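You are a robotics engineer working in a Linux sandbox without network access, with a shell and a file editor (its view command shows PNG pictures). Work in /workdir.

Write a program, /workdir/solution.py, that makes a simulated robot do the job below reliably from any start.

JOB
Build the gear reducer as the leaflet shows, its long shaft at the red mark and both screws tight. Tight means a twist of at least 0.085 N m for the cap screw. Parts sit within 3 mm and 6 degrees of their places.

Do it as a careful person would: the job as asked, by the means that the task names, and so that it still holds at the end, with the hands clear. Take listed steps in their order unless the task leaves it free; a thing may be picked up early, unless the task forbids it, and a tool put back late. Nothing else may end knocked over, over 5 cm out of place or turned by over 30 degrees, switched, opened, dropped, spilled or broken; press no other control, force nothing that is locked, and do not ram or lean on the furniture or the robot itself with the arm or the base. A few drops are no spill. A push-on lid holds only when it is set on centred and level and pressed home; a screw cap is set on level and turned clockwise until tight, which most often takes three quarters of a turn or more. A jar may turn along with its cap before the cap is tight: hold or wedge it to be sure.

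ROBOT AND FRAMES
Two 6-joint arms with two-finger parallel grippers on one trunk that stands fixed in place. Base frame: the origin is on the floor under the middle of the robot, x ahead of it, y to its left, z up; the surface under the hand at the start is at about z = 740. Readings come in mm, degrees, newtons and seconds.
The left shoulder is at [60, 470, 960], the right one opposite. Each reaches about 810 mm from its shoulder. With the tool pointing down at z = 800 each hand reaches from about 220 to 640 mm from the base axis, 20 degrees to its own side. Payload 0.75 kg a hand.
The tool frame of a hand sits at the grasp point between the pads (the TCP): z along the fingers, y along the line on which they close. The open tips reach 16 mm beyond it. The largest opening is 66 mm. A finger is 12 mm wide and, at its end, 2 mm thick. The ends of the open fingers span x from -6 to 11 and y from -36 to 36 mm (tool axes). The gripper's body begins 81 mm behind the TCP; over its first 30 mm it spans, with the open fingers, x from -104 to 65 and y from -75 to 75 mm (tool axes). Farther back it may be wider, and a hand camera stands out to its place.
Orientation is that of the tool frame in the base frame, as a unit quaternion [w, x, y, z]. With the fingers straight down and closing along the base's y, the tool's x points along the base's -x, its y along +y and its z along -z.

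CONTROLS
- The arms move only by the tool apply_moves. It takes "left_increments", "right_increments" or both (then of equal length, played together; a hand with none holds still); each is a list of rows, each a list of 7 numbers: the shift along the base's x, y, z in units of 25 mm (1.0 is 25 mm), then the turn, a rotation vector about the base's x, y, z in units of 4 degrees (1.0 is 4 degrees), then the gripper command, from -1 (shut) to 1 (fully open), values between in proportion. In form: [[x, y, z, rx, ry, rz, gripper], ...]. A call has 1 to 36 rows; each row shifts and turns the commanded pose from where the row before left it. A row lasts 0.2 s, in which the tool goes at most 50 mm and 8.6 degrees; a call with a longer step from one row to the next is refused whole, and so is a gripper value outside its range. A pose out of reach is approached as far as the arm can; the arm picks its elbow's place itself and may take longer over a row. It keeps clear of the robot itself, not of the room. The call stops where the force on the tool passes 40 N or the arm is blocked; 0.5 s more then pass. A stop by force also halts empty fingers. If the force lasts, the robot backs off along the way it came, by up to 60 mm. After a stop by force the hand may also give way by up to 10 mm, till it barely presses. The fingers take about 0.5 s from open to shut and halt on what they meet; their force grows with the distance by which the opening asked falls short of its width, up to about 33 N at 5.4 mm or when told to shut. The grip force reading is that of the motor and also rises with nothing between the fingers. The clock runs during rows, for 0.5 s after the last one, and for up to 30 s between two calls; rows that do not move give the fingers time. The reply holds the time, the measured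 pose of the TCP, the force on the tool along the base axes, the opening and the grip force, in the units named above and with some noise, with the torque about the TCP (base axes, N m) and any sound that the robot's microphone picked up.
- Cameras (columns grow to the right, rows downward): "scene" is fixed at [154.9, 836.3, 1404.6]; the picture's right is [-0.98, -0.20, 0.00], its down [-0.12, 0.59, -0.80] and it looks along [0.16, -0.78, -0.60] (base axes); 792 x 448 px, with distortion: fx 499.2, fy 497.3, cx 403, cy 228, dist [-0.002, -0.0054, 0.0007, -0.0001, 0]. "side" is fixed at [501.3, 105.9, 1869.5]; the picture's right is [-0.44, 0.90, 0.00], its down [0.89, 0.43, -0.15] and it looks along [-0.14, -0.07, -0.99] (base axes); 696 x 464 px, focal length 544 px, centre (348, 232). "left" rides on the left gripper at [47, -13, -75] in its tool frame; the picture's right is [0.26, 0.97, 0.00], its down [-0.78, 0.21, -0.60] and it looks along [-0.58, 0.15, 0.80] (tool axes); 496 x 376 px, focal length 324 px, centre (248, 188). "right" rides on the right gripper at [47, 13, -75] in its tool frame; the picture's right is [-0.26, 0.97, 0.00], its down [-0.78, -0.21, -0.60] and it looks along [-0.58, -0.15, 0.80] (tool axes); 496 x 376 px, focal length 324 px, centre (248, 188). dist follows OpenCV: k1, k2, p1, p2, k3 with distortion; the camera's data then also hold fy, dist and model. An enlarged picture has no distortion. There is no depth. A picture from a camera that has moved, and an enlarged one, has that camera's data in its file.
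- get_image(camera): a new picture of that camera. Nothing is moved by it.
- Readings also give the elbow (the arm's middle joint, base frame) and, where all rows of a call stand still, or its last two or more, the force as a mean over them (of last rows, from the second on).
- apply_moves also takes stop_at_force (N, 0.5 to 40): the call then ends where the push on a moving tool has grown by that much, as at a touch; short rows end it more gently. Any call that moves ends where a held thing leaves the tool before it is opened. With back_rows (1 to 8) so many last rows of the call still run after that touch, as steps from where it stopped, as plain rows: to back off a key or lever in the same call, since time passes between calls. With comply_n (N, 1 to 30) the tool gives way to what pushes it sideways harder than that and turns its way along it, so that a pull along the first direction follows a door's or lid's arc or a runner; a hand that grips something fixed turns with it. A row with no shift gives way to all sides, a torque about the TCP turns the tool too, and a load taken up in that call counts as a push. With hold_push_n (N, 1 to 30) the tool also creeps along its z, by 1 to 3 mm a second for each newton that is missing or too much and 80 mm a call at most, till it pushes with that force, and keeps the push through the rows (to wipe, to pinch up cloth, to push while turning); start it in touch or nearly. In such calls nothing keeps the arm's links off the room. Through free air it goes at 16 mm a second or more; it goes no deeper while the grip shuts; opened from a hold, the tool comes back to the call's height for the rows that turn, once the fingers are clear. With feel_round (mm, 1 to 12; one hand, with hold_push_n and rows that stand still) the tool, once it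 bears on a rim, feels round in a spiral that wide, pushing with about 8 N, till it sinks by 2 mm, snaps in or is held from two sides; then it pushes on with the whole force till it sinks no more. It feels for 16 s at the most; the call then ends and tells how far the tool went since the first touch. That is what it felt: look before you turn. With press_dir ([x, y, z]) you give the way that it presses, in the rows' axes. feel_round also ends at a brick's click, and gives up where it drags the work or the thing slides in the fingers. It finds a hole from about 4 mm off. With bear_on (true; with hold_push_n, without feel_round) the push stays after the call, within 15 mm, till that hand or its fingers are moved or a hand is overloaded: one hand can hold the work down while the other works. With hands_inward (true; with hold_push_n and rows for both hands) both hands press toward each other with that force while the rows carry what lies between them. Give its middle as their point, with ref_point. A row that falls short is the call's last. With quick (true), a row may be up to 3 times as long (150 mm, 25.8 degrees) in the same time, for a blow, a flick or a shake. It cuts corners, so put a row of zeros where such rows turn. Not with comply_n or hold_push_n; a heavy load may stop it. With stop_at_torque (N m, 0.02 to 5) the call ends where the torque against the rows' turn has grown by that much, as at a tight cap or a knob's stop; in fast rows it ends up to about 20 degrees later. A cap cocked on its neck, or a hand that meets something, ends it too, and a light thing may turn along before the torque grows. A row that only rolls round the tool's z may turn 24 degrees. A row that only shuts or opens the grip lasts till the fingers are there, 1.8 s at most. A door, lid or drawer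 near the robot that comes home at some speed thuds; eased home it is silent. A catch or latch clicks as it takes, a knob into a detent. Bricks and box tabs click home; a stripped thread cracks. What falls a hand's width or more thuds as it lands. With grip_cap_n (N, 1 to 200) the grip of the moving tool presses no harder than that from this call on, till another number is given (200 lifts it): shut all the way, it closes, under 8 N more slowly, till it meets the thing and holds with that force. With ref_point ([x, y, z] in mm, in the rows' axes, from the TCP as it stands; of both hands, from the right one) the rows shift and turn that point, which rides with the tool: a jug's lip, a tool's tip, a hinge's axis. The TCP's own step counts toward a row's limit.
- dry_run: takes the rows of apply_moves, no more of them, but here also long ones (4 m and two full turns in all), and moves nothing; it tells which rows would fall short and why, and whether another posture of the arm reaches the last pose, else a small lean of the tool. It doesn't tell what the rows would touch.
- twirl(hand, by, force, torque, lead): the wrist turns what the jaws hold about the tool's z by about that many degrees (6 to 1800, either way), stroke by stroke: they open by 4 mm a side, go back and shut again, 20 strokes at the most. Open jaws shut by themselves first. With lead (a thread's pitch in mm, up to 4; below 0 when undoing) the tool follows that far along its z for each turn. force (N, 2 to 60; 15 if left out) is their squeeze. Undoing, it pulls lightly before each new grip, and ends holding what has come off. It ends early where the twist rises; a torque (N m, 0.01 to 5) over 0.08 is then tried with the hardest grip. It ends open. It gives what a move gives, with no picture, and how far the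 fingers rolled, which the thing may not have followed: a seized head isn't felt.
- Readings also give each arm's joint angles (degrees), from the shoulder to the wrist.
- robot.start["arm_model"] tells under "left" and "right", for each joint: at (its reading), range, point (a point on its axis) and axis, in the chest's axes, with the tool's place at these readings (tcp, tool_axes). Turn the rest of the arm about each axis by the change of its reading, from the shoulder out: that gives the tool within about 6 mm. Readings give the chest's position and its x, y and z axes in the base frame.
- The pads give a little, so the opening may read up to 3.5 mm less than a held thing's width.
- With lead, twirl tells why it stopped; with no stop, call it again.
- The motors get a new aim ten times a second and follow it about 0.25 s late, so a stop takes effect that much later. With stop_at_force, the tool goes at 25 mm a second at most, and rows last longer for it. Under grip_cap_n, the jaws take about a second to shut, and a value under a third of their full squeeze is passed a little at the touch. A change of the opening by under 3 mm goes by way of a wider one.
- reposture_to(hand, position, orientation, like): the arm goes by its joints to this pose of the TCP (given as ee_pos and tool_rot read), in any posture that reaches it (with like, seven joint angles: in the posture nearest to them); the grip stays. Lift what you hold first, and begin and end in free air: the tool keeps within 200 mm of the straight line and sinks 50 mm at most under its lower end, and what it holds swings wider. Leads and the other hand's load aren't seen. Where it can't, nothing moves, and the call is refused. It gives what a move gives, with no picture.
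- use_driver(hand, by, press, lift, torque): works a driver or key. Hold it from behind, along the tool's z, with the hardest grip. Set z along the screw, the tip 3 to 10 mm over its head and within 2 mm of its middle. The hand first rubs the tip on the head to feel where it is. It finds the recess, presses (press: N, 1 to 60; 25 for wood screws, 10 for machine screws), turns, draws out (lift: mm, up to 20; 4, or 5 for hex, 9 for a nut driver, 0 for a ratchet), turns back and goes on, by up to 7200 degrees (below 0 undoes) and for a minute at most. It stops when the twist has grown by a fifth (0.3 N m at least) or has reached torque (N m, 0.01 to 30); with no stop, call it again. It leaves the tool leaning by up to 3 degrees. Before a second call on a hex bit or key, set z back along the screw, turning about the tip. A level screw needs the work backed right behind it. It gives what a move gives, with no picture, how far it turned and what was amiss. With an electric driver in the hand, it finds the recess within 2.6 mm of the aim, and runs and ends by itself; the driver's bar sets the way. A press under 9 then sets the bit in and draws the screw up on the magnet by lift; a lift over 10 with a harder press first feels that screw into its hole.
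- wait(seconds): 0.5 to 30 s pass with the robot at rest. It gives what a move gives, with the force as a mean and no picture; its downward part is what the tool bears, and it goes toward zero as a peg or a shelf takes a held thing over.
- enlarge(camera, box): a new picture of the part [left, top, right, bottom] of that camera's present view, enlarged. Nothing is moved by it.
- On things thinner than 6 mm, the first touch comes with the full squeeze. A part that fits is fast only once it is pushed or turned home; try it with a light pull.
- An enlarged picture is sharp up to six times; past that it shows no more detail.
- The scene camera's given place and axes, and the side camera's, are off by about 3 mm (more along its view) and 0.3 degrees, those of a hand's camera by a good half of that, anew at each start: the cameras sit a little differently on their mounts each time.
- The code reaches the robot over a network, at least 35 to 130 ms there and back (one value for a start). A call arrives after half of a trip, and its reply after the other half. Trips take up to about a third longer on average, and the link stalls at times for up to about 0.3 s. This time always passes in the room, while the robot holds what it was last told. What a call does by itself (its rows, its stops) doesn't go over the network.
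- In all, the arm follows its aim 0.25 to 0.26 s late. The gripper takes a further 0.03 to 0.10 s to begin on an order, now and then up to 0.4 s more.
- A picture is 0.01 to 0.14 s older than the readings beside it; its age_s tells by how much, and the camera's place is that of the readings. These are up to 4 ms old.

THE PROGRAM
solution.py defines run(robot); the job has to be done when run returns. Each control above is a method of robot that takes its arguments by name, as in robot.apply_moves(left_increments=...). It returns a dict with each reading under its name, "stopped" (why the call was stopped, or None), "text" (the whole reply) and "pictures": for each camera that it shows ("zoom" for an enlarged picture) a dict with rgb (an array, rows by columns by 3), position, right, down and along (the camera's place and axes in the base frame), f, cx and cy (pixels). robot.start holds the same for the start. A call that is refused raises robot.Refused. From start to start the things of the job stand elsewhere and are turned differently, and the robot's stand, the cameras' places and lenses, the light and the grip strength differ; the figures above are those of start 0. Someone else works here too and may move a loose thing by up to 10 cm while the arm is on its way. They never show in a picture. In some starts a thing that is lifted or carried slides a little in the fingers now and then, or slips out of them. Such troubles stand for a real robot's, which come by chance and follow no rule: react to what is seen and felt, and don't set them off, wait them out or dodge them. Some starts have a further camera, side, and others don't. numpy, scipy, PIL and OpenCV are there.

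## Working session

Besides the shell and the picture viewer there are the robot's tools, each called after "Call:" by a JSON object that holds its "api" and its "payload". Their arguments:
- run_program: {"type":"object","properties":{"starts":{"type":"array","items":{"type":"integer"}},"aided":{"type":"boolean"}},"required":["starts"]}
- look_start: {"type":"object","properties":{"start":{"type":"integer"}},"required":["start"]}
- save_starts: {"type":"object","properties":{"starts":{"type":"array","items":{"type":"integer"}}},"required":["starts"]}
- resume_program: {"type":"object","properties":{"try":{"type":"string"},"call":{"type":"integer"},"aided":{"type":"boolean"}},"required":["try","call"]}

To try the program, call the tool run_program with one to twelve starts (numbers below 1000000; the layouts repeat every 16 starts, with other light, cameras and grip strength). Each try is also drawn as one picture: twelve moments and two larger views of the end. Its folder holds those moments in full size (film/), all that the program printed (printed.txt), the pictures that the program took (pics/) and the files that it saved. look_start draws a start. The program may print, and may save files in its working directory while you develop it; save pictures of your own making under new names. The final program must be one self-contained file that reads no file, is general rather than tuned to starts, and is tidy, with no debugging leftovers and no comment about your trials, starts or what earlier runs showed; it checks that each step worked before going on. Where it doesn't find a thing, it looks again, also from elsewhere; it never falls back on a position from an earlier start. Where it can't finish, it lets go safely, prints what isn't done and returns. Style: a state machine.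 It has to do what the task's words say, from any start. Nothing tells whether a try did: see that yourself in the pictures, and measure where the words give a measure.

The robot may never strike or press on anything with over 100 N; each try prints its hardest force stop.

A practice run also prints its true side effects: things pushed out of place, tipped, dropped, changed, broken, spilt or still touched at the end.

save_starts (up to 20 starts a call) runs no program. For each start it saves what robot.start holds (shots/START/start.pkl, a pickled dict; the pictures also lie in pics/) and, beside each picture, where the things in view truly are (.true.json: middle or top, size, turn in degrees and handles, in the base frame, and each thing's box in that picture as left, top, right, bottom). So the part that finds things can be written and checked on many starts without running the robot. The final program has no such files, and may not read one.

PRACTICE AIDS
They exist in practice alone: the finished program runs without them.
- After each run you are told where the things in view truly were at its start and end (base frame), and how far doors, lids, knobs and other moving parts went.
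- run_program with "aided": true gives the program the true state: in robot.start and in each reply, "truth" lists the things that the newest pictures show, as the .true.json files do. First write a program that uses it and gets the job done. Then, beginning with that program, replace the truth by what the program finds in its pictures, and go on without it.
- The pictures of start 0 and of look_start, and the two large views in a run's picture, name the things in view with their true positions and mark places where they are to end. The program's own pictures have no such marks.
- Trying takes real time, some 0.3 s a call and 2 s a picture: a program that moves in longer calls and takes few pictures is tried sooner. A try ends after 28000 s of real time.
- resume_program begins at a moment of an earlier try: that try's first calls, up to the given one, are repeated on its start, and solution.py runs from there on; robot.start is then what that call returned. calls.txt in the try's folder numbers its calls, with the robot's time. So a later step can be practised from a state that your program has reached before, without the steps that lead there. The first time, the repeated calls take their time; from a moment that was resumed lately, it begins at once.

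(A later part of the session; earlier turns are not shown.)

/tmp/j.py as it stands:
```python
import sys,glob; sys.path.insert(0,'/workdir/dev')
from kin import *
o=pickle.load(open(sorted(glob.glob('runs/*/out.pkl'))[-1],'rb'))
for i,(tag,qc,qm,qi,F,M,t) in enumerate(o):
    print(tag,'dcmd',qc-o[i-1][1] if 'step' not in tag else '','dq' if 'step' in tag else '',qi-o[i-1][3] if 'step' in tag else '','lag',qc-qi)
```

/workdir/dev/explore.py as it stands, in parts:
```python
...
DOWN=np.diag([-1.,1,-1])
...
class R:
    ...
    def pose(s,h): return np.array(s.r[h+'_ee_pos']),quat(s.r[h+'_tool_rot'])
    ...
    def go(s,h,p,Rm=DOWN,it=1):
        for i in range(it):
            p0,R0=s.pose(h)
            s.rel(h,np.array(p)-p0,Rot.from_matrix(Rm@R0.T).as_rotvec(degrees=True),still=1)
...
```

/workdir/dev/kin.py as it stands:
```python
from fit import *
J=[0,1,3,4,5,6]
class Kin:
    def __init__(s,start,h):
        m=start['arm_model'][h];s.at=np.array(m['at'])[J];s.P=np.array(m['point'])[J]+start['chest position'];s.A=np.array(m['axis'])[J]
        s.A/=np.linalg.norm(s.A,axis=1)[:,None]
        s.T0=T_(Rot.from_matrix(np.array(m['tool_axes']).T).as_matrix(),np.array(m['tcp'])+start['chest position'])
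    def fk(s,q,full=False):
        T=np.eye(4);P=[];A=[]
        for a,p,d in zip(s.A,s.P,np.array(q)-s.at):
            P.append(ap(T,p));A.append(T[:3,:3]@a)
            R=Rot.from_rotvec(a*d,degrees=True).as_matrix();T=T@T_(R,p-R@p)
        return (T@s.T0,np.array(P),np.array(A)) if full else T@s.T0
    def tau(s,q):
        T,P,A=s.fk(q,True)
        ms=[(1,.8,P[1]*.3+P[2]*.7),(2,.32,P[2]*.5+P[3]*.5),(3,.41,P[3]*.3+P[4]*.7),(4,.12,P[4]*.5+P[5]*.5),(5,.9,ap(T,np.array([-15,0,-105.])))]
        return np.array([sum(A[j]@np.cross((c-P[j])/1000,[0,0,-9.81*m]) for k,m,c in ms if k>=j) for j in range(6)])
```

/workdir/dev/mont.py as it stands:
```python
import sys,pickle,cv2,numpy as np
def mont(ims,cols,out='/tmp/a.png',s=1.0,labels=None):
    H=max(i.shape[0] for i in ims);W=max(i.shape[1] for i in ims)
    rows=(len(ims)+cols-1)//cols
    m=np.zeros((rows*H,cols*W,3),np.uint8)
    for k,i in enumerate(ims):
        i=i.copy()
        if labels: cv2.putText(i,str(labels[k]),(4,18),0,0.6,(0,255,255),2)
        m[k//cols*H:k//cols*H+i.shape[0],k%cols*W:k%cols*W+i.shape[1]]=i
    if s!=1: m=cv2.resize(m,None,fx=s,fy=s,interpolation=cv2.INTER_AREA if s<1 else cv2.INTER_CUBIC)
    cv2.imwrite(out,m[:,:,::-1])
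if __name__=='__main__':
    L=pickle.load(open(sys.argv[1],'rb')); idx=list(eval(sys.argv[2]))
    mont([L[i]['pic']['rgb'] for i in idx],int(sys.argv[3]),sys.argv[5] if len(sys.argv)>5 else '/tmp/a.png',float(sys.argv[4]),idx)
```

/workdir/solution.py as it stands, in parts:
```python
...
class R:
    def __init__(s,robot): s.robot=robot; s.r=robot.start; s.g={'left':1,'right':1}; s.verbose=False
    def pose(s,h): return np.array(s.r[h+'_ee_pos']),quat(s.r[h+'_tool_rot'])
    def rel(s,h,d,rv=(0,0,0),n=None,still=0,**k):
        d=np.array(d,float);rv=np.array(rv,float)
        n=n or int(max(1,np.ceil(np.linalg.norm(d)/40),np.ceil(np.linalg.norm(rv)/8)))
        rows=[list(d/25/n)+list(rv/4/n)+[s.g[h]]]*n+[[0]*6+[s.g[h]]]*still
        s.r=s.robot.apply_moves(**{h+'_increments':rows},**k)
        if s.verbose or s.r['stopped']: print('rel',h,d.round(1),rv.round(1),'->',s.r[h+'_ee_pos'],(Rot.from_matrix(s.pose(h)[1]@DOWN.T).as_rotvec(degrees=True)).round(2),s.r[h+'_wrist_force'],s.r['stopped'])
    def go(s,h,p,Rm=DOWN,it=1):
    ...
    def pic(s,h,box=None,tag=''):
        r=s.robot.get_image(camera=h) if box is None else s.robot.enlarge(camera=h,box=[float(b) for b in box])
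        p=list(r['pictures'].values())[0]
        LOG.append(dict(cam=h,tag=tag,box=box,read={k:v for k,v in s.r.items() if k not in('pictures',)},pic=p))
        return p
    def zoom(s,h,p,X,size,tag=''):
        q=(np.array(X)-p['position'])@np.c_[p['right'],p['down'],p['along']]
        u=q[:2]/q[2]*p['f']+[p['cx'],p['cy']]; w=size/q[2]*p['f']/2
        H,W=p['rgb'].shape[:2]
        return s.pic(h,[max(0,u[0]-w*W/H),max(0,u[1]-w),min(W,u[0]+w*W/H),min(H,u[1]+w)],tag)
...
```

Call:
{"api": "run_program", "payload": {"starts": [0]}}

```text
start 0: the program ran to its end; ended at 90 s after 72 calls; force stops 0; side effects: none; picture: runs/007_start0/film.png
truly, at the start (base frame, mm): reducer base middle [397.0, 48.0, 786.0], turned -92.0 degrees; flanged housing middle [269.0, 377.0, 751.0], turned 168.0 degrees; ball bearing middle [337.0, 408.0, 746.0], turned -133.0 degrees; long shaft middle [476.0, 334.0, 795.0], turned -95.0 degrees; flanged housing middle [241.0, 300.0, 750.0], turned 171.0 degrees; ball bearing middle [492.0, 135.0, 746.0], turned -131.0 degrees; short shaft middle [470.0, 275.0, 786.0], turned -95.0 degrees; flanged housing middle [331.0, 263.0, 751.0], turned 75.0 degrees; ball bearing middle [486.0, 191.0, 746.0], turned 55.0 degrees; stepped shaft middle [481.0, 394.0, 786.0], turned -95.0 degrees; small gear middle [280.0, -126.0, 751.0], turned -110.0 degrees; large gear middle [266.0, -237.0, 751.0], turned 5.0 degrees; small gear middle [424.0, -252.0, 751.0], turned -36.0 degrees; large gear middle [327.0, -361.0, 751.0], turned 73.0 degrees; bridge bar middle [280.0, 49.0, 757.0], turned -97.0 degrees; hand wheel middle [535.0, -365.0, 751.0], turned 106.0 degrees
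truly, at the end (base frame, mm): reducer base middle [397.0, 48.0, 786.0], turned -92.0 degrees; flanged housing middle [269.0, 377.0, 751.0], turned 168.0 degrees; ball bearing middle [337.0, 408.0, 746.0], turned -133.0 degrees; long shaft middle [476.0, 334.0, 795.0], turned -95.0 degrees; flanged housing middle [241.0, 300.0, 750.0], turned 171.0 degrees; ball bearing middle [492.0, 135.0, 746.0], turned -131.0 degrees; short shaft middle [470.0, 275.0, 786.0], turned -95.0 degrees; flanged housing middle [331.0, 263.0, 751.0], turned 75.0 degrees; ball bearing middle [486.0, 191.0, 746.0], turned 55.0 degrees; stepped shaft middle [481.0, 394.0, 786.0], turned -95.0 degrees; small gear middle [280.0, -126.0, 751.0], turned -110.0 degrees; large gear middle [266.0, -237.0, 751.0], turned 5.0 degrees; small gear middle [424.0, -252.0, 751.0], turned -36.0 degrees; large gear middle [327.0, -361.0, 751.0], turned 73.0 degrees; bridge bar middle [280.0, 49.0, 757.0], turned -97.0 degrees; hand wheel middle [535.0, -365.0, 751.0], turned 106.0 degrees
```

```bash
cd /workdir; python3 /tmp/j.py
```

```text
go dcmd [ 18.34  23.95 -52.57  -5.61  30.62  20.45]   lag [-0.01  1.05 -1.54 -0.11 -0.07 -0.1 ]
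up dcmd [3. 3. 3. 3. 3. 3.]   lag [ 0.17  1.04 -0.6   0.09  0.59 -0.01]
step- dcmd  dq [-0.01  0.08  0.17  0.1  -0.01 -0.05] lag [ 0.04  0.81 -0.92 -0.16  0.46 -0.11]
step- dcmd  dq [-0.06 -0.    0.02 -0.02 -0.01 -0.17] lag [-0.05  0.66 -1.09 -0.3   0.32 -0.09]
step- dcmd  dq [-0.16  0.06 -0.08 -0.06 -0.46 -0.15] lag [-0.05  0.45 -1.17 -0.38  0.63 -0.09]
step- dcmd  dq [-0.29  0.05 -0.24 -0.02  0.36 -0.16] lag [ 0.1   0.25 -1.08 -0.51  0.12 -0.08]
step- dcmd  dq [ 0.02  0.01 -0.01 -0.43 -0.04  0.03] lag [-0.07  0.09 -1.21 -0.23  0.01 -0.26]
step- dcmd  dq [-0.34 -0.05 -0.22  0.08 -0.22 -0.36] lag [ 0.12 -0.01 -1.14 -0.46  0.08 -0.05]
step- dcmd  dq [ 0.01 -0.1   0.11 -0.29 -0.4  -0.14] lag [-0.04 -0.06 -1.4  -0.32  0.33 -0.06]
step- dcmd  dq [-0.09 -0.   -0.09 -0.26  0.03  0.1 ] lag [-0.1  -0.21 -1.47 -0.21  0.15 -0.31]
step- dcmd  dq [-0.18  0.09 -0.24 -0.05 -0.16 -0.17] lag [-0.06 -0.45 -1.37 -0.31  0.16 -0.29]
step- dcmd  dq [-0.36  0.03 -0.16  0.02 -0.11 -0.36] lag [ 0.14 -0.63 -1.36 -0.48  0.12 -0.07]
step- dcmd  dq [-0.04 -0.04 -0.11 -0.3  -0.24 -0.3 ] lag [ 0.03 -0.74 -1.4  -0.33  0.21  0.07]
step- dcmd  dq [-0.06 -0.02 -0.45 -0.13 -0.09 -0.02] lag [-0.05 -0.87 -1.1  -0.35  0.15 -0.06]
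step- dcmd  dq [-0.17 -0.09 -0.01 -0.29 -0.13 -0.2 ] lag [-0.04 -0.93 -1.25 -0.22  0.13 -0.01]
step- dcmd  dq [-0.33 -0.25 -0.14  0.02 -0.17 -0.33] lag [ 0.14 -0.84 -1.25 -0.39  0.15  0.17]
step- dcmd  dq [-0.02 -0.03 -0.11 -0.27 -0.09 -0.05] lag [ 0.01 -0.96 -1.29 -0.27  0.09  0.07]
step- dcmd  dq [-0.08 -0.3  -0.04 -0.05 -0.47 -0.07] lag [-0.06 -0.82 -1.4  -0.37  0.41 -0.01]
step+ dcmd  dq [ 0.01 -0.   -0.09  0.    0.1   0.13] lag [ 0.08 -0.66 -1.15 -0.22  0.46  0.02]
step+ dcmd  dq [-0.01 -0.03  0.01 -0.    0.02 -0.01] lag [ 0.24 -0.49 -1.01 -0.07  0.59  0.17]
step+ dcmd  dq [-0.03 -0.05  0.04  0.34  0.16 -0.13] lag [ 0.42 -0.29 -0.9  -0.26  0.59  0.45]
step+ dcmd  dq [ 0.2  -0.03  0.04  0.02  0.15  0.2 ] lag [ 0.36 -0.11 -0.79 -0.13  0.59  0.4 ]
step+ dcmd  dq [ 0.16 -0.09  0.18  0.27 -0.03  0.2 ] lag [ 0.35  0.13 -0.82 -0.26  0.77  0.35]
step+ dcmd  dq [ 0.11  0.08 -0.1   0.2   0.49 -0.05] lag [ 0.39  0.2  -0.57 -0.3   0.43  0.56]
step+ dcmd  dq [ 0.23 -0.05  0.74 -0.12 -0.2   0.14] lag [ 0.31  0.39 -1.16 -0.04  0.78  0.57]
step+ dcmd  dq [ 0.09  0.08 -0.12  0.15  0.59  0.63] lag [ 0.37  0.47 -0.89 -0.04  0.34  0.09]
step+ dcmd  dq [ 0.12 -0.11  0.21  0.2   0.05  0.18] lag [ 0.39  0.72 -0.95 -0.09  0.44  0.06]
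step+ dcmd  dq [ 0.22  0.05 -0.06  0.19  0.15  0.05] lag [ 0.32  0.82 -0.74 -0.13  0.44  0.16]
step+ dcmd  dq [ 0.28 -0.01  0.36 -0.04 -0.1   0.17] lag [ 0.19  0.98 -0.94  0.05  0.7   0.14]
step+ dcmd  dq [0.1  0.16 0.02 0.13 0.22 0.07] lag [ 0.24  0.97 -0.81  0.08  0.63  0.22]
step+ dcmd  dq [0.08 0.27 0.08 0.31 0.19 0.1 ] lag [ 0.31  0.85 -0.74 -0.09  0.59  0.27]
step+ dcmd  dq [ 0.21  0.06  0.14 -0.03  0.04  0.22] lag [ 0.24  0.94 -0.73  0.1   0.7   0.2 ]
step+ dcmd  dq [0.08 0.12 0.13 0.32 0.29 0.11] lag [ 0.31  0.97 -0.71 -0.07  0.55  0.24]
step+ dcmd  dq [ 0.31  0.05  0.26 -0.01  0.09  0.19] lag [ 0.15  1.08 -0.82  0.09  0.61  0.2 ]
tiny dcmd [0.15 0.15 0.15 0.15 0.15 0.15]   lag [ 0.13  0.82 -1.25  0.02  0.7   0.16]
tiny dcmd [0.15 0.15 0.15 0.15 0.15 0.15]   lag [ 0.06  0.87 -1.42  0.02  1.05  0.14]
tiny dcmd [0.15 0.15 0.15 0.15 0.15 0.15]   lag [-0.04  0.94 -1.62  0.02  1.41  0.23]
rand1 dcmd [ 0.51  1.7   1.85 -2.43 -2.61 -2.33]   lag [-0.1   1.15 -1.54 -0.16  1.19 -0.22]
rand2 dcmd [ 1.69  0.28 -2.89  1.11  2.17 -1.98]   lag [-0.13  0.86 -2.18  0.12  1.42 -0.11]
rand4 dcmd [-2.03 -2.82 -2.33 -2.24 -2.03 -2.37]   lag [-0.27 -0.97 -1.72 -0.14  0.75 -0.11]
rand1 dcmd [ 1.49  1.19 -1.21  2.1   1.64  1.95]   lag [ 0.06  0.34 -2.63  0.03  1.86  0.47]
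rand2 dcmd [-2.3  -2.43  1.65  1.59 -1.9   1.78]   lag [ 0.01 -0.94 -1.28  0.15  0.91  0.24]
rand4 dcmd [-1.55  2.04 -2.26 -1.9   2.21  1.01]   lag [-0.33  0.98 -2.62  0.    1.81 -0.17]
rand1 dcmd [ 2.01 -1.86  1.34 -1.86  0.86 -1.36]   lag [-0.09 -0.77 -1.45 -0.45  1.5  -0.26]
rand2 dcmd [ 0.81  2.18  1.61 -1.13  1.38  2.37]   lag [-0.17  0.94 -1.2  -0.07  1.28 -0.01]
rand4 dcmd [-2.25 -2.49 -2.67  2.62 -2.46 -2.51]   lag [-0.2  -0.97 -1.81 -0.08  0.7  -0.26]
rand1 dcmd [-1.9  -2.29 -1.85  2.2  -1.58  2.09]   lag [-0.14 -0.5  -2.75  0.14  1.11  0.02]
rand2 dcmd [ 2.31  2.63  2.93  0.7   2.29 -2.65]   lag [-0.22  1.16 -1.57  0.03  1.45 -0.2 ]
rand4 dcmd [-2.54  2.15 -1.34 -2.44 -2.18 -2.31]   lag [-0.22  0.88 -2.21 -0.24  1.27 -0.01]
rand1 dcmd [ 1.09 -2.64  1.28  1.87 -1.95  2.82]   lag [-0.12 -0.95 -1.02  0.19  0.92  0.32]
rand2 dcmd [-1.63 -1.81 -2.38  1.3   1.5  -1.36]   lag [-0.11 -0.86 -2.32 -0.08  1.52 -0.23]
rand4 dcmd [-1.31  1.99 -1.41 -2.96 -1.96 -1.22]   lag [-0.2   0.92 -2.42 -0.36  1.42 -0.02]
rand1 dcmd [-2.12 -1.74 -1.19  1.59  2.45  1.61]   lag [-0.09 -0.66 -2.85  0.38  1.94  0.3 ]
rand2 dcmd [ 2.87 -1.55 -1.43  0.48  1.36 -0.97]   lag [-0.15 -0.66 -2.74 -0.01  1.59 -0.34]
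rand4 dcmd [-2.21  1.49  3.33 -1.7   1.18  1.94]   lag [-0.36  0.84 -1.55 -0.04  1.53  0.05]
rand1 dcmd [-0.92 -1.33 -1.77  1.97  1.2   1.52]   lag [-0.23 -0.6  -2.34  0.37  1.66  0.16]
rand2 dcmd [ 3.    2.5   2.8  -3.09 -3.14 -2.35]   lag [-0.17  0.81 -1.32 -0.42  1.03 -0.24]
rand4 dcmd [ 2.23  1.98  1.63 -1.78  2.09 -1.71]   lag [-0.01  0.98 -1.56 -0.34  1.57 -0.25]
rand1 dcmd [ 1.68  0.74  2.6  -1.78  0.42  2.54]   lag [-0.11  1.05 -1.2  -0.47  1.37  0.28]
rand2 dcmd [ 0.92  1.51  1.03  2.21  1.25 -2.44]   lag [-0.15  1.2  -1.9   0.15  1.65 -0.24]
rand4 dcmd [-1.76 -2.31  0.68 -2.07  0.29  1.96]   lag [-0.24 -0.63 -1.67 -0.23  1.66  0.11]
go dcmd [-21.55 -32.12  51.61   2.17 -31.38 -19.51]   lag [-0.04  0.33 -1.08 -0.69  0.5   0.53]
near dcmd [ 2.15  2.37 -1.19 -1.11  1.11  2.3 ]   lag [ 0.07  1.49 -1.78 -0.68  0.82  0.4 ]
near dcmd [ 1.69  1.12  2.24 -1.52 -1.93 -2.53]   lag [ 0.04  1.35 -0.85 -0.56  0.29  0.06]
near dcmd [-2.79 -2.26 -2.64  1.67 -2.32 -2.17]   lag [-0.    0.3  -1.68 -0.47  0.14  0.23]
near dcmd [ 1.83 -2.56  1.34  2.4  -1.1   1.85]   lag [ 0.28  0.07 -0.69 -0.54  0.38  0.84]
near dcmd [ 1.2   2.51 -1.09  1.85 -1.55 -2.12]   lag [ 0.25  1.22 -1.76 -0.17  0.46  0.16]
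near dcmd [ 0.93 -1.81  2.01  0.68  2.48 -0.6 ]   lag [ 0.22  0.3  -1.05 -0.59  1.31  0.59]
near dcmd [-2.81  2.32 -2.57  1.67 -1.14 -1.98]   lag [-0.    1.05 -1.84 -0.41  0.54  0.4 ]
near dcmd [ 2.04  1.46 -2.01  1.21  2.11  2.94]   lag [ 0.26  1.03 -2.06 -0.41  1.4   0.94]
near dcmd [ 0.47  1.24  2.23 -2.66 -1.53 -0.84]   lag [ 0.38  1.2  -1.03 -0.79  0.8   0.71]
near dcmd [-3.05  1.21 -0.81  1.44 -1.27  2.71]   lag [-0.17  1.04 -1.85 -0.28  0.84  0.36]
```

```bash
cd /workdir; cat dev/explore.py - > solution.py <<'E'
np.set_printoptions(suppress=True,precision=2,linewidth=170)
def run(robot):
    a=R(robot);h='left'
    def send(rows): a.r=robot.apply_moves(left_increments=[list(r)+[1] for r in rows])
    a.go(h,[400,150,920])
    def ref():
        send([[.3,0,-.3,0,0,.3]]*3+[[0]*6]+[[-.3,0,.3,0,0,-.3]]*3+[[0]*6])
        p,Rm=a.pose(h);return np.r_[p,Rot.from_matrix(Rm@DOWN.T).as_rotvec(degrees=True)]
    last=ref()
    for name,row in [('none',None),('none',None),('zero',[0]*6),('zero',[0]*6),('y.004',[0,.004,0,0,0,0]),('y.006',[0,.006,0,0,0,0]),('y.0014',[0,.0014,0,0,0,0]),('y.0004',[0,.0004,0,0,0,0]),('y-.014',[0,-.014,0,0,0,0]),('z.002',[0,0,.002,0,0,0]),('ry.004',[0,0,0,0,.004,0]),('ry.0014',[0,0,0,0,.0014,0]),('ry-.014',[0,0,0,0,-.014,0]),('1e-5',[1e-5,-1e-5,1e-5,1e-5,1e-5,1e-5]),('none',None)]:
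        if row: send([row]*36)
        x=ref();print(name,x-last,'expect',np.array(row or [0]*6)*36*[25,25,25,4,4,4]);last=x
    print(robot.dry_run(left_increments=[[20,0,0,0,0,0,1]])['text'])
E
```

```text
(no output)
```

Call:
{"api": "run_program", "payload": {"starts": [0]}}

```text
start 0: the program ran to its end; ended at 131 s after 30 calls; force stops 0; side effects: none; picture: runs/008_start0/film.png
truly, at the start (base frame, mm): reducer base middle [397.0, 48.0, 786.0], turned -92.0 degrees; flanged housing middle [269.0, 377.0, 751.0], turned 168.0 degrees; ball bearing middle [337.0, 408.0, 746.0], turned -133.0 degrees; long shaft middle [476.0, 334.0, 795.0], turned -95.0 degrees; flanged housing middle [241.0, 300.0, 750.0], turned 171.0 degrees; ball bearing middle [492.0, 135.0, 746.0], turned -131.0 degrees; short shaft middle [470.0, 275.0, 786.0], turned -95.0 degrees; flanged housing middle [331.0, 263.0, 751.0], turned 75.0 degrees; ball bearing middle [486.0, 191.0, 746.0], turned 55.0 degrees; stepped shaft middle [481.0, 394.0, 786.0], turned -95.0 degrees; small gear middle [280.0, -126.0, 751.0], turned -110.0 degrees; large gear middle [266.0, -237.0, 751.0], turned 5.0 degrees; small gear middle [424.0, -252.0, 751.0], turned -36.0 degrees; large gear middle [327.0, -361.0, 751.0], turned 73.0 degrees; bridge bar middle [280.0, 49.0, 757.0], turned -97.0 degrees; hand wheel middle [535.0, -365.0, 751.0], turned 106.0 degrees
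truly, at the end (base frame, mm): reducer base middle [397.0, 48.0, 786.0], turned -92.0 degrees; flanged housing middle [269.0, 377.0, 751.0], turned 168.0 degrees; ball bearing middle [337.0, 408.0, 746.0], turned -133.0 degrees; long shaft middle [476.0, 334.0, 795.0], turned -95.0 degrees; flanged housing middle [241.0, 300.0, 750.0], turned 171.0 degrees; ball bearing middle [492.0, 135.0, 746.0], turned -131.0 degrees; short shaft middle [470.0, 275.0, 786.0], turned -95.0 degrees; flanged housing middle [331.0, 263.0, 751.0], turned 75.0 degrees; ball bearing middle [486.0, 191.0, 746.0], turned 55.0 degrees; stepped shaft middle [481.0, 394.0, 786.0], turned -95.0 degrees; small gear middle [280.0, -126.0, 751.0], turned -110.0 degrees; large gear middle [266.0, -237.0, 751.0], turned 5.0 degrees; small gear middle [424.0, -252.0, 751.0], turned -36.0 degrees; large gear middle [327.0, -361.0, 751.0], turned 73.0 degrees; bridge bar middle [280.0, 49.0, 757.0], turned -97.0 degrees; hand wheel middle [535.0, -365.0, 751.0], turned 106.0 degrees
none [-1.2   1.5  -0.8   0.46  0.46 -0.  ] expect [0 0 0 0 0 0]
none [ 0.9  -0.8   0.3  -0.23 -0.11  0.  ] expect [0 0 0 0 0 0]
zero [ 1.5  -0.1   0.1  -0.   -0.11  0.34] expect [0 0 0 0 0 0]
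zero [-0.6   0.2  -0.9   0.    0.   -0.34] expect [0 0 0 0 0 0]
y.004 [-0.4   2.6   0.6  -0.11 -0.23  0.  ] expect [0.  3.6 0.  0.  0.  0. ]
y.006 [ 0.9   3.3   1.1  -0.    0.11  0.11] expect [0.  5.4 0.  0.  0.  0. ]
y.0014 [-1.2   1.   -0.3  -0.    0.23 -0.23] expect [0.   1.26 0.   0.   0.   0.  ]
y.0004 [-0.3   0.4  -0.5   0.11 -0.11  0.23] expect [0.   0.36 0.   0.   0.   0.  ]
y-.014 [  1.6  -14.7   -0.9   -0.     0.11  -0.  ] expect [  0.  -12.6   0.    0.    0.    0. ]
z.002 [-1.6  -0.1   3.8   0.    0.   -0.23] expect [0.  0.  1.8 0.  0.  0. ]
ry.004 [ 0.8  -0.4  -0.3  -0.    0.8   0.23] expect [0.   0.   0.   0.   0.58 0.  ]
ry.0014 [ 0.1  -0.5   0.9  -0.11  0.23 -0.11] expect [0.  0.  0.  0.  0.2 0. ]
ry-.014 [-0.2   0.4   0.2  -0.11 -2.29  0.11] expect [ 0.    0.    0.    0.   -2.02  0.  ]
1e-5 [ 0.6   0.6  -0.1   0.23  0.11 -0.11] expect [ 0.01 -0.01  0.01  0.    0.    0.  ]
none [-1.3  -1.4  -1.1  -0.11 -0.11 -0.11] expect [0 0 0 0 0 0]
left hand would fall short: row 1 (row 1: the arm is stretched; short by 353.0 mm and 0.0 degrees; no clear posture reaches the last pose from here)
```

```bash
cd /workdir
mkdir -p src; cat > src/10_geometry.py <<'E'
import cv2
import numpy as np
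from scipy.spatial import ConvexHull
from scipy.spatial.transform import Rotation

inv = np.linalg.inv
norm = np.linalg.norm


class Setback(Exception):
    """A step did not work out; the state machine decides what to do about it."""


# ---------------------------------------------------------------- geometry (mm, degrees, 4 x 4 poses)

def pose(R=None, p=(0, 0, 0)):
    R = np.eye(3) if R is None else np.asarray(R)
    T = np.zeros(np.broadcast_shapes(R.shape[:-2], np.shape(p)[:-1]) + (4, 4))
    T[..., :3, :3], T[..., :3, 3], T[..., 3, 3] = R, p, 1
    return T


def rot(axis, degrees):
    """Rotation matrices about x (0), y (1) or z (2)."""
    a = np.radians(degrees)
    i, j = (axis + 1) % 3, (axis + 2) % 3
    R = np.zeros(np.shape(a) + (3, 3))
    R[..., axis, axis] = 1
    R[..., i, i] = R[..., j, j] = np.cos(a)
    R[..., j, i], R[..., i, j] = np.sin(a), -np.sin(a)
    return R


def shift(x=0.0, y=0.0, z=0.0):
    return pose(p=(x, y, z))


def spin(degrees):
    return pose(rot(2, degrees))


def upright(p, yaw=0.0):
    return pose(rot(2, yaw), p)


def from_twist(x):
    return pose(Rotation.from_rotvec(x[:3], degrees=True).as_matrix(), x[3:6])


def turn_of(R):
    return Rotation.from_matrix(R[..., :3, :3]).as_rotvec(degrees=True)


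def to_twist(T):
    return np.concatenate([turn_of(T), T[..., :3, 3]], -1)


def carry(T, points):
    return np.asarray(points, float) @ np.swapaxes(T[..., :3, :3], -1, -2) + T[..., None, :3, 3]


def yaw_of(T):
    return np.degrees(np.arctan2(T[..., 1, 0] - T[..., 0, 1], T[..., 0, 0] + T[..., 1, 1]))


def tilt_of(T):
    return np.degrees(np.arccos(np.clip(T[..., 2, 2], -1, 1)))


def wrap(angle, period=360.0):
    return (angle + period / 2) % period - period / 2


def unit(degrees):
    a = np.radians(degrees)
    return np.stack([np.cos(a), np.sin(a)], -1)


def between(A, B, share):
    """The pose that lies this share of the way from A to B."""
    R = Rotation.from_rotvec(turn_of(B @ inv(A)) * share, degrees=True).as_matrix()
    return pose(R @ A[:3, :3], A[:3, 3] + (B[:3, 3] - A[:3, 3]) * share)


class Solid:
    """A convex body, kept as its corners and its bounding planes."""

    def __init__(self, corners):
        self.corners = np.asarray(corners, float)
        self.planes = np.unique(ConvexHull(self.corners).equations.round(5), axis=0)

    def depth(self, points):
        """About the distance of the points from the body; negative inside."""
        return (points @ self.planes[:, :3].T + self.planes[:, 3]).max(-1)

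    def hides(self, points, eye, margin):
        """Which points the body, grown by the margin, hides from the eye."""
        start = points @ self.planes[:, :3].T + self.planes[:, 3] - margin
        slope = (eye - points) @ self.planes[:, :3].T
        slope[np.abs(slope) < 1e-9] = 1e-9
        t = -start / slope
        enter = np.where(slope < 0, t, 0).max(1)
        leave = np.where(slope > 0, t, 1).min(1)
        return enter < leave


def prism(outline, z0, z1):
    return Solid([[x, y, z] for x, y in outline for z in (z0, z1)])


def cylinder(radius, z0, z1, x=0.0, y=0.0):
    return prism(radius * unit(np.arange(0, 360, 18)) + [x, y], z0, z1)


def rectangle(x0, x1, y0, y1):
    return np.array([[x0, y0], [x1, y0], [x1, y1], [x0, y1]], float)


def block(x0, x1, y0, y1, z0, z1):
    return prism(rectangle(x0, x1, y0, y1), z0, z1)
E
cat > src/20_arm.py <<'E'


# ---------------------------------------------------------------- the arms

MAX_OPENING = 66.0
JOINT_FRICTION = np.array([0.17, 0.75, 0.35, 0.17, 0.22, 0.2])  # how far each joint trails its command
JOINT_LEVER = np.array([9.0, 9.0, 6.0, 3.5, 3.5, 1.0])  # mm at the tool for a degree at the joint


class Arm:
    """One arm: kinematics, calibration and motion. Poses are true poses unless they are called read."""

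    def __init__(self, robot, side):
        self.robot, self.side = robot, side
        start = robot.start
        model = start["arm_model"][side]
        points = np.array(model["point"]) + start["chest position"]
        tool = pose(Rotation.from_matrix(np.transpose(model["tool_axes"])).as_matrix(),
                    np.add(model["tcp"], start["chest position"]))
        self.shoulder = points[1]
        self.upper, self.fore = norm(points[3] - points[1]), norm(points[5] - points[3])
        self.hand = norm(tool[:3, 3] - points[5])
        self.bend = np.degrees(np.arccos((points[3, 2] - points[1, 2]) / self.upper)) - model["at"][1]
        self.reply = start
        self.mount = inv(self.read()) @ camera_pose(start["pictures"][side])
        self.joint_error, self.mount_error = np.zeros(6), np.zeros(6)
        self.command = self.read()
        self.sag = np.zeros(6)
        self.grip = MAX_OPENING

    def forward(self, q):
        q = np.asarray(q, float)
        waist = rot(2, q[..., 0])
        fore = waist @ rot(1, q[..., 1] + q[..., 2])
        R = fore @ rot(2, q[..., 3]) @ rot(1, q[..., 4]) @ rot(2, q[..., 5])
        upper = (waist @ rot(1, q[..., 1] + self.bend))[..., 2]
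        return pose(R, self.shoulder + self.upper * upper + self.fore * fore[..., 2] + self.hand * R[..., 2])

    def inverse(self, T):
        """Joint angles, elbow up; a pose that is too far gives the stretched arm."""
        wrist = T[..., :3, 3] - self.hand * T[..., :3, 2] - self.shoulder
        reach = np.minimum(norm(wrist, axis=-1), self.upper + self.fore - 1e-6)
        waist = np.degrees(np.arctan2(wrist[..., 1], wrist[..., 0]))
        line = np.degrees(np.arctan2(norm(wrist[..., :2], axis=-1), wrist[..., 2]))
        rise, fall = (np.degrees(np.arccos(np.clip((a * a + reach ** 2 - b * b) / (2 * a * reach), -1, 1)))
                      for a, b in ((self.upper, self.fore), (self.fore, self.upper)))
        W = np.swapaxes(rot(2, waist) @ rot(1, line + fall), -1, -2) @ T[..., :3, :3]
        return np.stack([waist, line - rise - self.bend, rise + fall + self.bend,
                         np.degrees(np.arctan2(W[..., 1, 2], W[..., 0, 2])), tilt_of(W),
                         np.degrees(np.arctan2(W[..., 2, 1], -W[..., 2, 0]))], -1)

    def joints(self, T):
        """The joint readings at which the tool truly has this pose."""
        return self.inverse(T) - self.joint_error

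    def ease(self, T):
        """Degrees to spare at the tightest joint; negative out of reach."""
        q = self.joints(T)
        low, high = [-120, -60, 22, -80, 12, -172], [120, 67, 150, 80, 123, 172]
        return np.minimum(q - low, high - q).min(-1)

    def read(self):
        w, x, y, z = self.reply[self.side + "_tool_rot"]
        return pose(Rotation.from_quat([x, y, z, w]).as_matrix(), self.reply[self.side + "_ee_pos"])

    def true(self, read):
        return self.forward(self.inverse(read) + self.joint_error)

    def tool(self):
        return self.true(self.read())

    def lens(self):
        """The camera's pose in the tool frame."""
        return self.mount @ from_twist(self.mount_error)

    def opening(self):
        return self.reply[self.side + "_opening"]

    def force(self):
        return np.array(self.reply[self.side + "_wrist_force"])

    def send(self, commands, **options):
        """Plays read poses as rows; returns why the robot stopped, or None."""
        for first in range(0, len(commands), 36):
            rows = []
            for T in commands[first:first + 36]:
                step = np.r_[(T[:3, 3] - self.command[:3, 3]) / 25, turn_of(T @ inv(self.command)) / 4]
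                rows.append(step.tolist() + [2 * self.grip / MAX_OPENING - 1])
                self.command = T
            self.reply = self.robot.apply_moves(**{self.side + "_increments": rows}, **options)
            if self.reply["stopped"]:
                self.command = self.read()
                return self.reply["stopped"]
        return None

    def follow(self, path, speed=40.0, turn=7.0, **options):
        """Moves along joint readings (rows of six), starting and ending gently, and allows for joint friction."""
        here = self.inverse(self.read())
        path = np.vstack([here, path])
        steps = np.diff(path, axis=0)
        heading = np.zeros(6)
        lags = [self.inverse(self.command) - here]
        for step in steps:
            heading = np.where(np.abs(step) * JOINT_LEVER > 0.2, np.sign(step), heading)
            lags.append(self.sag + JOINT_FRICTION * heading)
        aims = path + lags
        fine = np.vstack([np.linspace(a, b, 12, endpoint=False) for a, b in zip(aims, aims[1:])] + [aims[-1]])
        poses = self.forward(fine)
        rows = np.maximum(norm(np.diff(poses[:, :3, 3], axis=0), axis=1) / speed,
                          norm(turn_of(poses[1:] @ inv(poses[:-1])), axis=1) / turn)
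        progress = np.r_[0, np.cumsum(rows + 1e-6)]
        count = int(progress[-1]) + 1
        while True:
            pace = np.minimum(np.minimum(np.arange(1, count + 1), np.arange(count, 0, -1)) * 0.35, 1)
            if pace.sum() >= progress[-1] and count >= 2:
                break
            count += 1
        marks = np.cumsum(pace) / pace.sum() * progress[-1]
        commands = self.forward(np.stack([np.interp(marks, progress, column) for column in fine.T], 1))
        stopped = self.send(commands, **options)
        if not stopped and not options:
            there = self.inverse(self.read())
            moved = (there - path[-2]) * heading > 0.1
            lag = aims[-1] - there - JOINT_FRICTION * heading
            self.sag = np.clip(np.where(moved, lag, self.sag + 0.5 * (lag - self.sag) * np.abs(heading)), -4, 4)
        return stopped

    def line(self, T, speed=20.0, **options):
        """Moves straight to the pose."""
        here = self.tool()
        count = 1 + int(max(norm(T[:3, 3] - here[:3, 3]) / 15, norm(turn_of(T @ inv(here))) / 10))
        return self.follow(self.joints(np.array([between(here, T, (k + 1) / count) for k in range(count)])),
                           speed, **options)

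    def set_grip(self, opening, **options):
        self.grip = float(np.clip(opening, 0, MAX_OPENING))
        return self.send([self.command] * 2, **options)


def camera_pose(picture):
    axes = np.transpose([picture["right"], picture["down"], picture["along"]])
    return pose(Rotation.from_matrix(axes).as_matrix(), picture["position"])
E
cat > dev/test_geom.py <<'E'

import pickle
np.set_printoptions(suppress=True,precision=2,linewidth=170)
LOG=[]
DOWN=np.diag([-1.,1,-1])
def run(robot):
    A={h:Arm(robot,h) for h in('left','right')}
    A['left'].joint_error=np.array([-1.57,-.06,-.1,1.75,-2.89,2.34]);A['right'].joint_error=np.array([-.3,.55,-.91,-.7,1.8,-.18])
    def shot(a,tag,box=None):
        r=robot.get_image(camera=a.side) if box is None else robot.enlarge(camera=a.side,box=[float(b) for b in box])
        p=list(r['pictures'].values())[0]
        LOG.append(dict(cam=a.side,tag=tag,pic=p,opening=a.opening(),T=a.true(camera_pose(p)@inv(a.mount))@a.lens(),lens=a.lens()))
    def go(a,T):
        r=a.follow([a.joints(T)]);e=to_twist(inv(T)@a.tool())
        r=a.line(T);print(a.side,T[:3,3],a.ease(T).round(),e,to_twist(inv(T)@a.tool())[3:],r or '')
    def zoom(a,X,size,tag):
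        q=carry(inv(a.tool()@a.lens()),[X])[0];u=q[:2]/q[2]*324.2+[248,188];w=max(32,size/q[2]*162)
        shot(a,tag,[max(0,u[0]-w*1.32),max(0,u[1]-w),min(496,u[0]+w*1.32),min(376,u[1]+w)])
    def look(h,X,size,tag,dist,tilt,yaw=0,more=()):
        a=A[h];X=np.array(X,float);az=np.degrees(np.arctan2(*(X-a.shoulder)[1::-1]))+yaw
        R=rot(2,az)@rot(1,-tilt)@DOWN;al=np.array([-.5,0.1 if h=='left' else -.1,.86])
        T=pose(R,X-R@(a.mount[:3,3]+al*dist))
        if a.ease(T)<0: print('skip',tag,tilt);return
        go(a,T);zoom(a,X,size,tag)
        for Y,s,t in more: zoom(a,Y,s,t)
    L,Rr=A['left'],A['right']
    go(Rr,pose(DOWN,[300,-330,950]))
    go(L,pose(DOWN,[380,300,960]))
    for tilt,d in((-25,150),(0,160),(25,210)):
        look('left',[331,263,752],75,'blue',d,tilt,45)
    go(L,pose(DOWN,[330,300,900]))
    for tilt,d in((-25,150),(0,160),(25,210)):
        look('left',[241,300,750],75,'green',d,tilt,20)
    for tilt,d in((-25,150),(0,160),(25,210)):
        look('left',[337,408,746],40,'bearing',d,tilt)
    go(L,pose(DOWN,[330,330,900]))
    for tilt,d,yaw in((30,200,0),(10,220,35),(-25,220,0)):
        look('left',[476,334,800],100,'long',d,tilt,yaw,[([470,275,795],85,'short'),([481,394,795],85,'stepped'),([476,334,830],45,'longtop'),([470,275,818],35,'shorttop')])
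    look('left',[440,334,760],200,'rack',260,-10,0)
    go(L,pose(DOWN,[330,200,920]))
    for tilt,d,yaw in((-20,190,0),(15,230,30)):
        look('left',[399,108,756],90,'pocket',d,tilt,yaw,[([401,166,825],40,'post')])
    for tilt,d,yaw in((-25,150,30),(15,200,45)):
        look('left',[290,135,760],90,'bar',d,tilt,yaw)
    for h in('left','right'):
        a=A[h];sg=1 if h=='left' else -1
        go(a,pose(DOWN,[330,300*sg,950]))
        if h=='right':
            for tilt,d in((-25,170),(0,180),(25,220)): look('right',[266,-237,752],100,'large',d,tilt)
            for tilt,d in((-25,150),(0,160),(25,210)): look('right',[424,-252,752],56,'small',d,tilt,-20)
            for tilt,d in((0,160),(35,220)): look('right',[535,-365,752],56,'wheel',d,tilt,-10)
            go(a,pose(DOWN,[330,-300,950]))
            for tilt,d,yaw in((20,240,-30),(-10,260,0)): look('right',[515,-215,810],190,'driver',d,tilt,yaw,[([510,-170,778],60,'screws')])
            go(a,pose(DOWN,[330,-300,950]))
        go(a,pose(DOWN,[400,520*sg,880]))
        for g in(66,50,35,20,8,0):
            a.set_grip(g);shot(a,'fingers')
        a.set_grip(66)
    pickle.dump(LOG,open('log.pkl','wb'))
E
cat src/10_geometry.py src/20_arm.py dev/test_geom.py > solution.py
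python3 - <<'E'
import pickle,types
exec(open('solution.py').read())
for s in (0,5):
  st=pickle.load(open(f'shots/{s}/start.pkl','rb'))
  for h in('left','right'):
    a=Arm(types.SimpleNamespace(start=st),h);print(a.inverse(a.read()),st[h+'_joint angles'],a.bend,abs(a.forward(a.inverse(a.read()))-a.read()).max(),a.mount[:3,3])
E
```

```text
[-59.95   9.72  75.76   0.11  95.39 -59.71] [59.9, 9.8, 0.0, 75.7, 0.0, 95.5, 59.7] 11.234384302566989 2.2737367544323206e-13 [ 47.1  -11.74 -74.99]
[61.39 21.45 61.79  0.02 97.68 61.05] [61.4, 21.6, 0.0, 61.6, 0.1, 97.8, 61.0] 11.236417876038796 2.2737367544323206e-13 [ 47.33  12.12 -76.1 ]
[-50.01   5.11  83.5    0.08  92.37 -49.78] [50.0, 5.1, 0.0, 83.5, 0.0, 92.4, 49.8] 11.228075459926796 2.2737367544323206e-13 [ 46.8  -11.94 -74.91]
[52.25 17.49 77.83  0.03 85.57 51.9 ] [52.2, 17.5, 0.0, 77.8, 0.1, 85.6, 51.9] 11.233475154037475 5.684341886080802e-14 [ 47.89  12.37 -76.08]
```

Call:
{"api": "run_program", "payload": {"starts": [0]}}

```text
start 0: the program ran to its end; ended at 131 s after 133 calls; force stops 0; side effects: none; picture: runs/009_start0/film.png
truly, at the start (base frame, mm): reducer base middle [397.0, 48.0, 786.0], turned -92.0 degrees; flanged housing middle [269.0, 377.0, 751.0], turned 168.0 degrees; ball bearing middle [337.0, 408.0, 746.0], turned -133.0 degrees; long shaft middle [476.0, 334.0, 795.0], turned -95.0 degrees; flanged housing middle [241.0, 300.0, 750.0], turned 171.0 degrees; ball bearing middle [492.0, 135.0, 746.0], turned -131.0 degrees; short shaft middle [470.0, 275.0, 786.0], turned -95.0 degrees; flanged housing middle [331.0, 263.0, 751.0], turned 75.0 degrees; ball bearing middle [486.0, 191.0, 746.0], turned 55.0 degrees; stepped shaft middle [481.0, 394.0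, 786.0], turned -95.0 degrees; small gear middle [280.0, -126.0, 751.0], turned -110.0 degrees; large gear middle [266.0, -237.0, 751.0], turned 5.0 degrees; small gear middle [424.0, -252.0, 751.0], turned -36.0 degrees; large gear middle [327.0, -361.0, 751.0], turned 73.0 degrees; bridge bar middle [280.0, 49.0, 757.0], turned -97.0 degrees; hand wheel middle [535.0, -365.0, 751.0], turned 106.0 degrees
truly, at the end (base frame, mm): reducer base middle [397.0, 48.0, 786.0], turned -92.0 degrees; flanged housing middle [269.0, 377.0, 751.0], turned 168.0 degrees; ball bearing middle [337.0, 408.0, 746.0], turned -133.0 degrees; long shaft middle [476.0, 334.0, 795.0], turned -95.0 degrees; flanged housing middle [241.0, 300.0, 750.0], turned 171.0 degrees; ball bearing middle [492.0, 135.0, 746.0], turned -131.0 degrees; short shaft middle [470.0, 275.0, 786.0], turned -95.0 degrees; flanged housing middle [331.0, 263.0, 751.0], turned 75.0 degrees; ball bearing middle [486.0, 191.0, 746.0], turned 55.0 degrees; stepped shaft middle [481.0, 394.0, 786.0], turned -95.0 degrees; small gear middle [280.0, -126.0, 751.0], turned -110.0 degrees; large gear middle [266.0, -237.0, 751.0], turned 5.0 degrees; small gear middle [424.0, -252.0, 751.0], turned -36.0 degrees; large gear middle [327.0, -361.0, 751.0], turned 73.0 degrees; bridge bar middle [280.0, 49.0, 757.0], turned -97.0 degrees; hand wheel middle [535.0, -365.0, 751.0], turned 106.0 degrees
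.71 -1.08 -0.3  -5.   -1.15 -6.53] [-4.9  -1.22 -6.55] 
skip green 25
left [333.89 405.35 806.74] 33.0 [ 0.47 -0.55 -0.13 -1.66 -4.9   1.98] [-1.09 -2.23 -0.78] 
left [303.97 411.03 808.61] 9.0 [ 0.84 -0.27  0.58 -0.94 -0.83 -5.33] [ 1.76 -1.01  0.9 ] 
skip bearing 25
left [330. 330. 900.] 26.0 [-1.79 -1.41 -0.72 -6.46 -2.03  3.93] [-2.51 -0.14 -1.02] 
left [383.79 355.46 857.56] 1.0 [1.2  1.35 0.91 7.43 1.98 1.67] [-1.02 -6.63 -0.61] 
left [400.74 300.42 901.55] 37.0 [-2.17 -3.01 -0.35 -4.8  -0.26  4.94] [-1.83 -0.63 -2.05] 
left [464.51 326.96 930.09] 17.0 [ 3.67  0.53  0.34 -1.7  -1.79  1.22] [-1.18 -1.57  0.56] 
left [382.63 339.39 920.75] 45.0 [-0.16 -0.29  0.7   1.15  2.37 -6.05] [ 1.01 -1.02  2.89] 
left [330. 200. 920.] 45.0 [-0.74 -2.21  0.88 -2.84  0.96 -1.6 ] [0.15 1.26 1.69] 
left [383.6  113.82 855.46] 20.0 [2.78 1.33 0.2  0.62 0.18 7.22] [-1.5  -0.34  3.69] 
left [302.56 125.51 857.05] 34.0 [ 0.85 -2.86  1.85 -4.84 -2.03 -9.25] [ 1.86  1.69 -0.83] 
left [286.37 133.12 820.74] 30.0 [ 1.45  0.41 -1.07  1.12 -0.84 -0.64] [-0.72 -0.04  0.49] 
left [213.57 140.82 840.01] 28.0 [-0.49 -1.86  1.57 -3.65 -1.71 -3.84] [0.02 0.22 0.71] 
left [330. 300. 950.] 34.0 [  2.61   0.41  -0.24  -3.   -10.05  -4.5 ] [-0.29 -0.01 -2.18] 
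left [400. 520. 880.] 32.0 [ 2.19  1.21  0.01  7.5  -7.38  3.83] [-0.03 -6.61  1.5 ] 
right [ 330. -300.  950.] 33.0 [ 0.17  0.41  0.07  1.89 -1.32  2.09] [-0.62  0.25 -0.38] 
right [ 259.35 -237.15  831.45] 39.0 [-0.62  0.14  0.24  1.77  1.54  1.98] [ 0.82 -1.65  0.6 ] 
right [ 233.34 -265.07  830.7 ] 12.0 [-0.76 -0.88 -0.3  -3.89  1.21 -6.77] [ 1.69 -0.79  2.41] 
skip large 25
right [ 420.79 -249.68  811.64] 26.0 [ 0.7  -3.51 -2.47 -0.48 16.43 -9.37] [  2.5   11.58 -11.52] 
right [ 391.19 -254.38  813.5 ] 34.0 [  1.05   3.94   3.66   9.25 -21.43  20.14] [-0.58  0.34  1.32] 
right [ 327.64 -261.55  822.34] 6.0 [-0.72 -0.66  0.05 -4.03  3.28 -4.51] [ 1.94 -2.87  1.01] 
right [ 502.2  -362.53  813.5 ] 36.0 [ 1.21  1.07  0.59  5.26 -2.64  7.32] [-2.1   0.14  0.5 ] 
skip wheel 35
right [ 330. -300.  950.] 33.0 [-0.28 -0.51  0.54 -1.99  0.03 -4.16] [-0.15  0.95  0.8 ] 
right [ 402.31 -201.69  907.59] 34.0 [-0.1   0.16 -0.84  3.68 -1.31  3.2 ] [-0.14 -0.22  1.39] 
right [ 459.54 -230.17  969.62] 29.0 [-0.06  0.84  1.03 -0.71 -1.04 -0.08] [-1.18 -0.44  0.48] 
right [ 330. -300.  950.] 33.0 [-0.39 -1.2  -0.38  2.58 -1.33 -3.98] [ 1.08 -0.83  2.29] 
right [ 400. -520.  880.] 32.0 [-0.7   0.02 -0.07  0.59  0.9   0.76] [-0.41  2.07 -1.57]
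```

```bash
cd /workdir; d=$(ls -d runs/* | tail -1); echo $d; python3 -c "
import pickle
L=pickle.load(open('$d/log.pkl','rb'));print([(i,l['tag']) for i,l in enumerate(L)])"; python3 dev/mont.py $d/log.pkl "range(0,31)" 7 0.45
```

```text
runs/009_start0
[(0, 'blue'), (1, 'blue'), (2, 'blue'), (3, 'green'), (4, 'green'), (5, 'bearing'), (6, 'bearing'), (7, 'long'), (8, 'short'), (9, 'stepped'), (10, 'longtop'), (11, 'shorttop'), (12, 'long'), (13, 'short'), (14, 'stepped'), (15, 'longtop'), (16, 'shorttop'), (17, 'long'), (18, 'short'), (19, 'stepped'), (20, 'longtop'), (21, 'shorttop'), (22, 'rack'), (23, 'pocket'), (24, 'post'), (25, 'pocket'), (26, 'post'), (27, 'bar'), (28, 'bar'), (29, 'fingers'), (30, 'fingers'), (31, 'fingers'), (32, 'fingers'), (33, 'fingers'), (34, 'fingers'), (35, 'large'), (36, 'large'), (37, 'small'), (38, 'small'), (39, 'small'), (40, 'wheel'), (41, 'driver'), (42, 'screws'), (43, 'driver'), (44, 'screws'), (45, 'fingers'), (46, 'fingers'), (47, 'fingers'), (48, 'fingers'), (49, 'fingers'), (50, 'fingers')]
```

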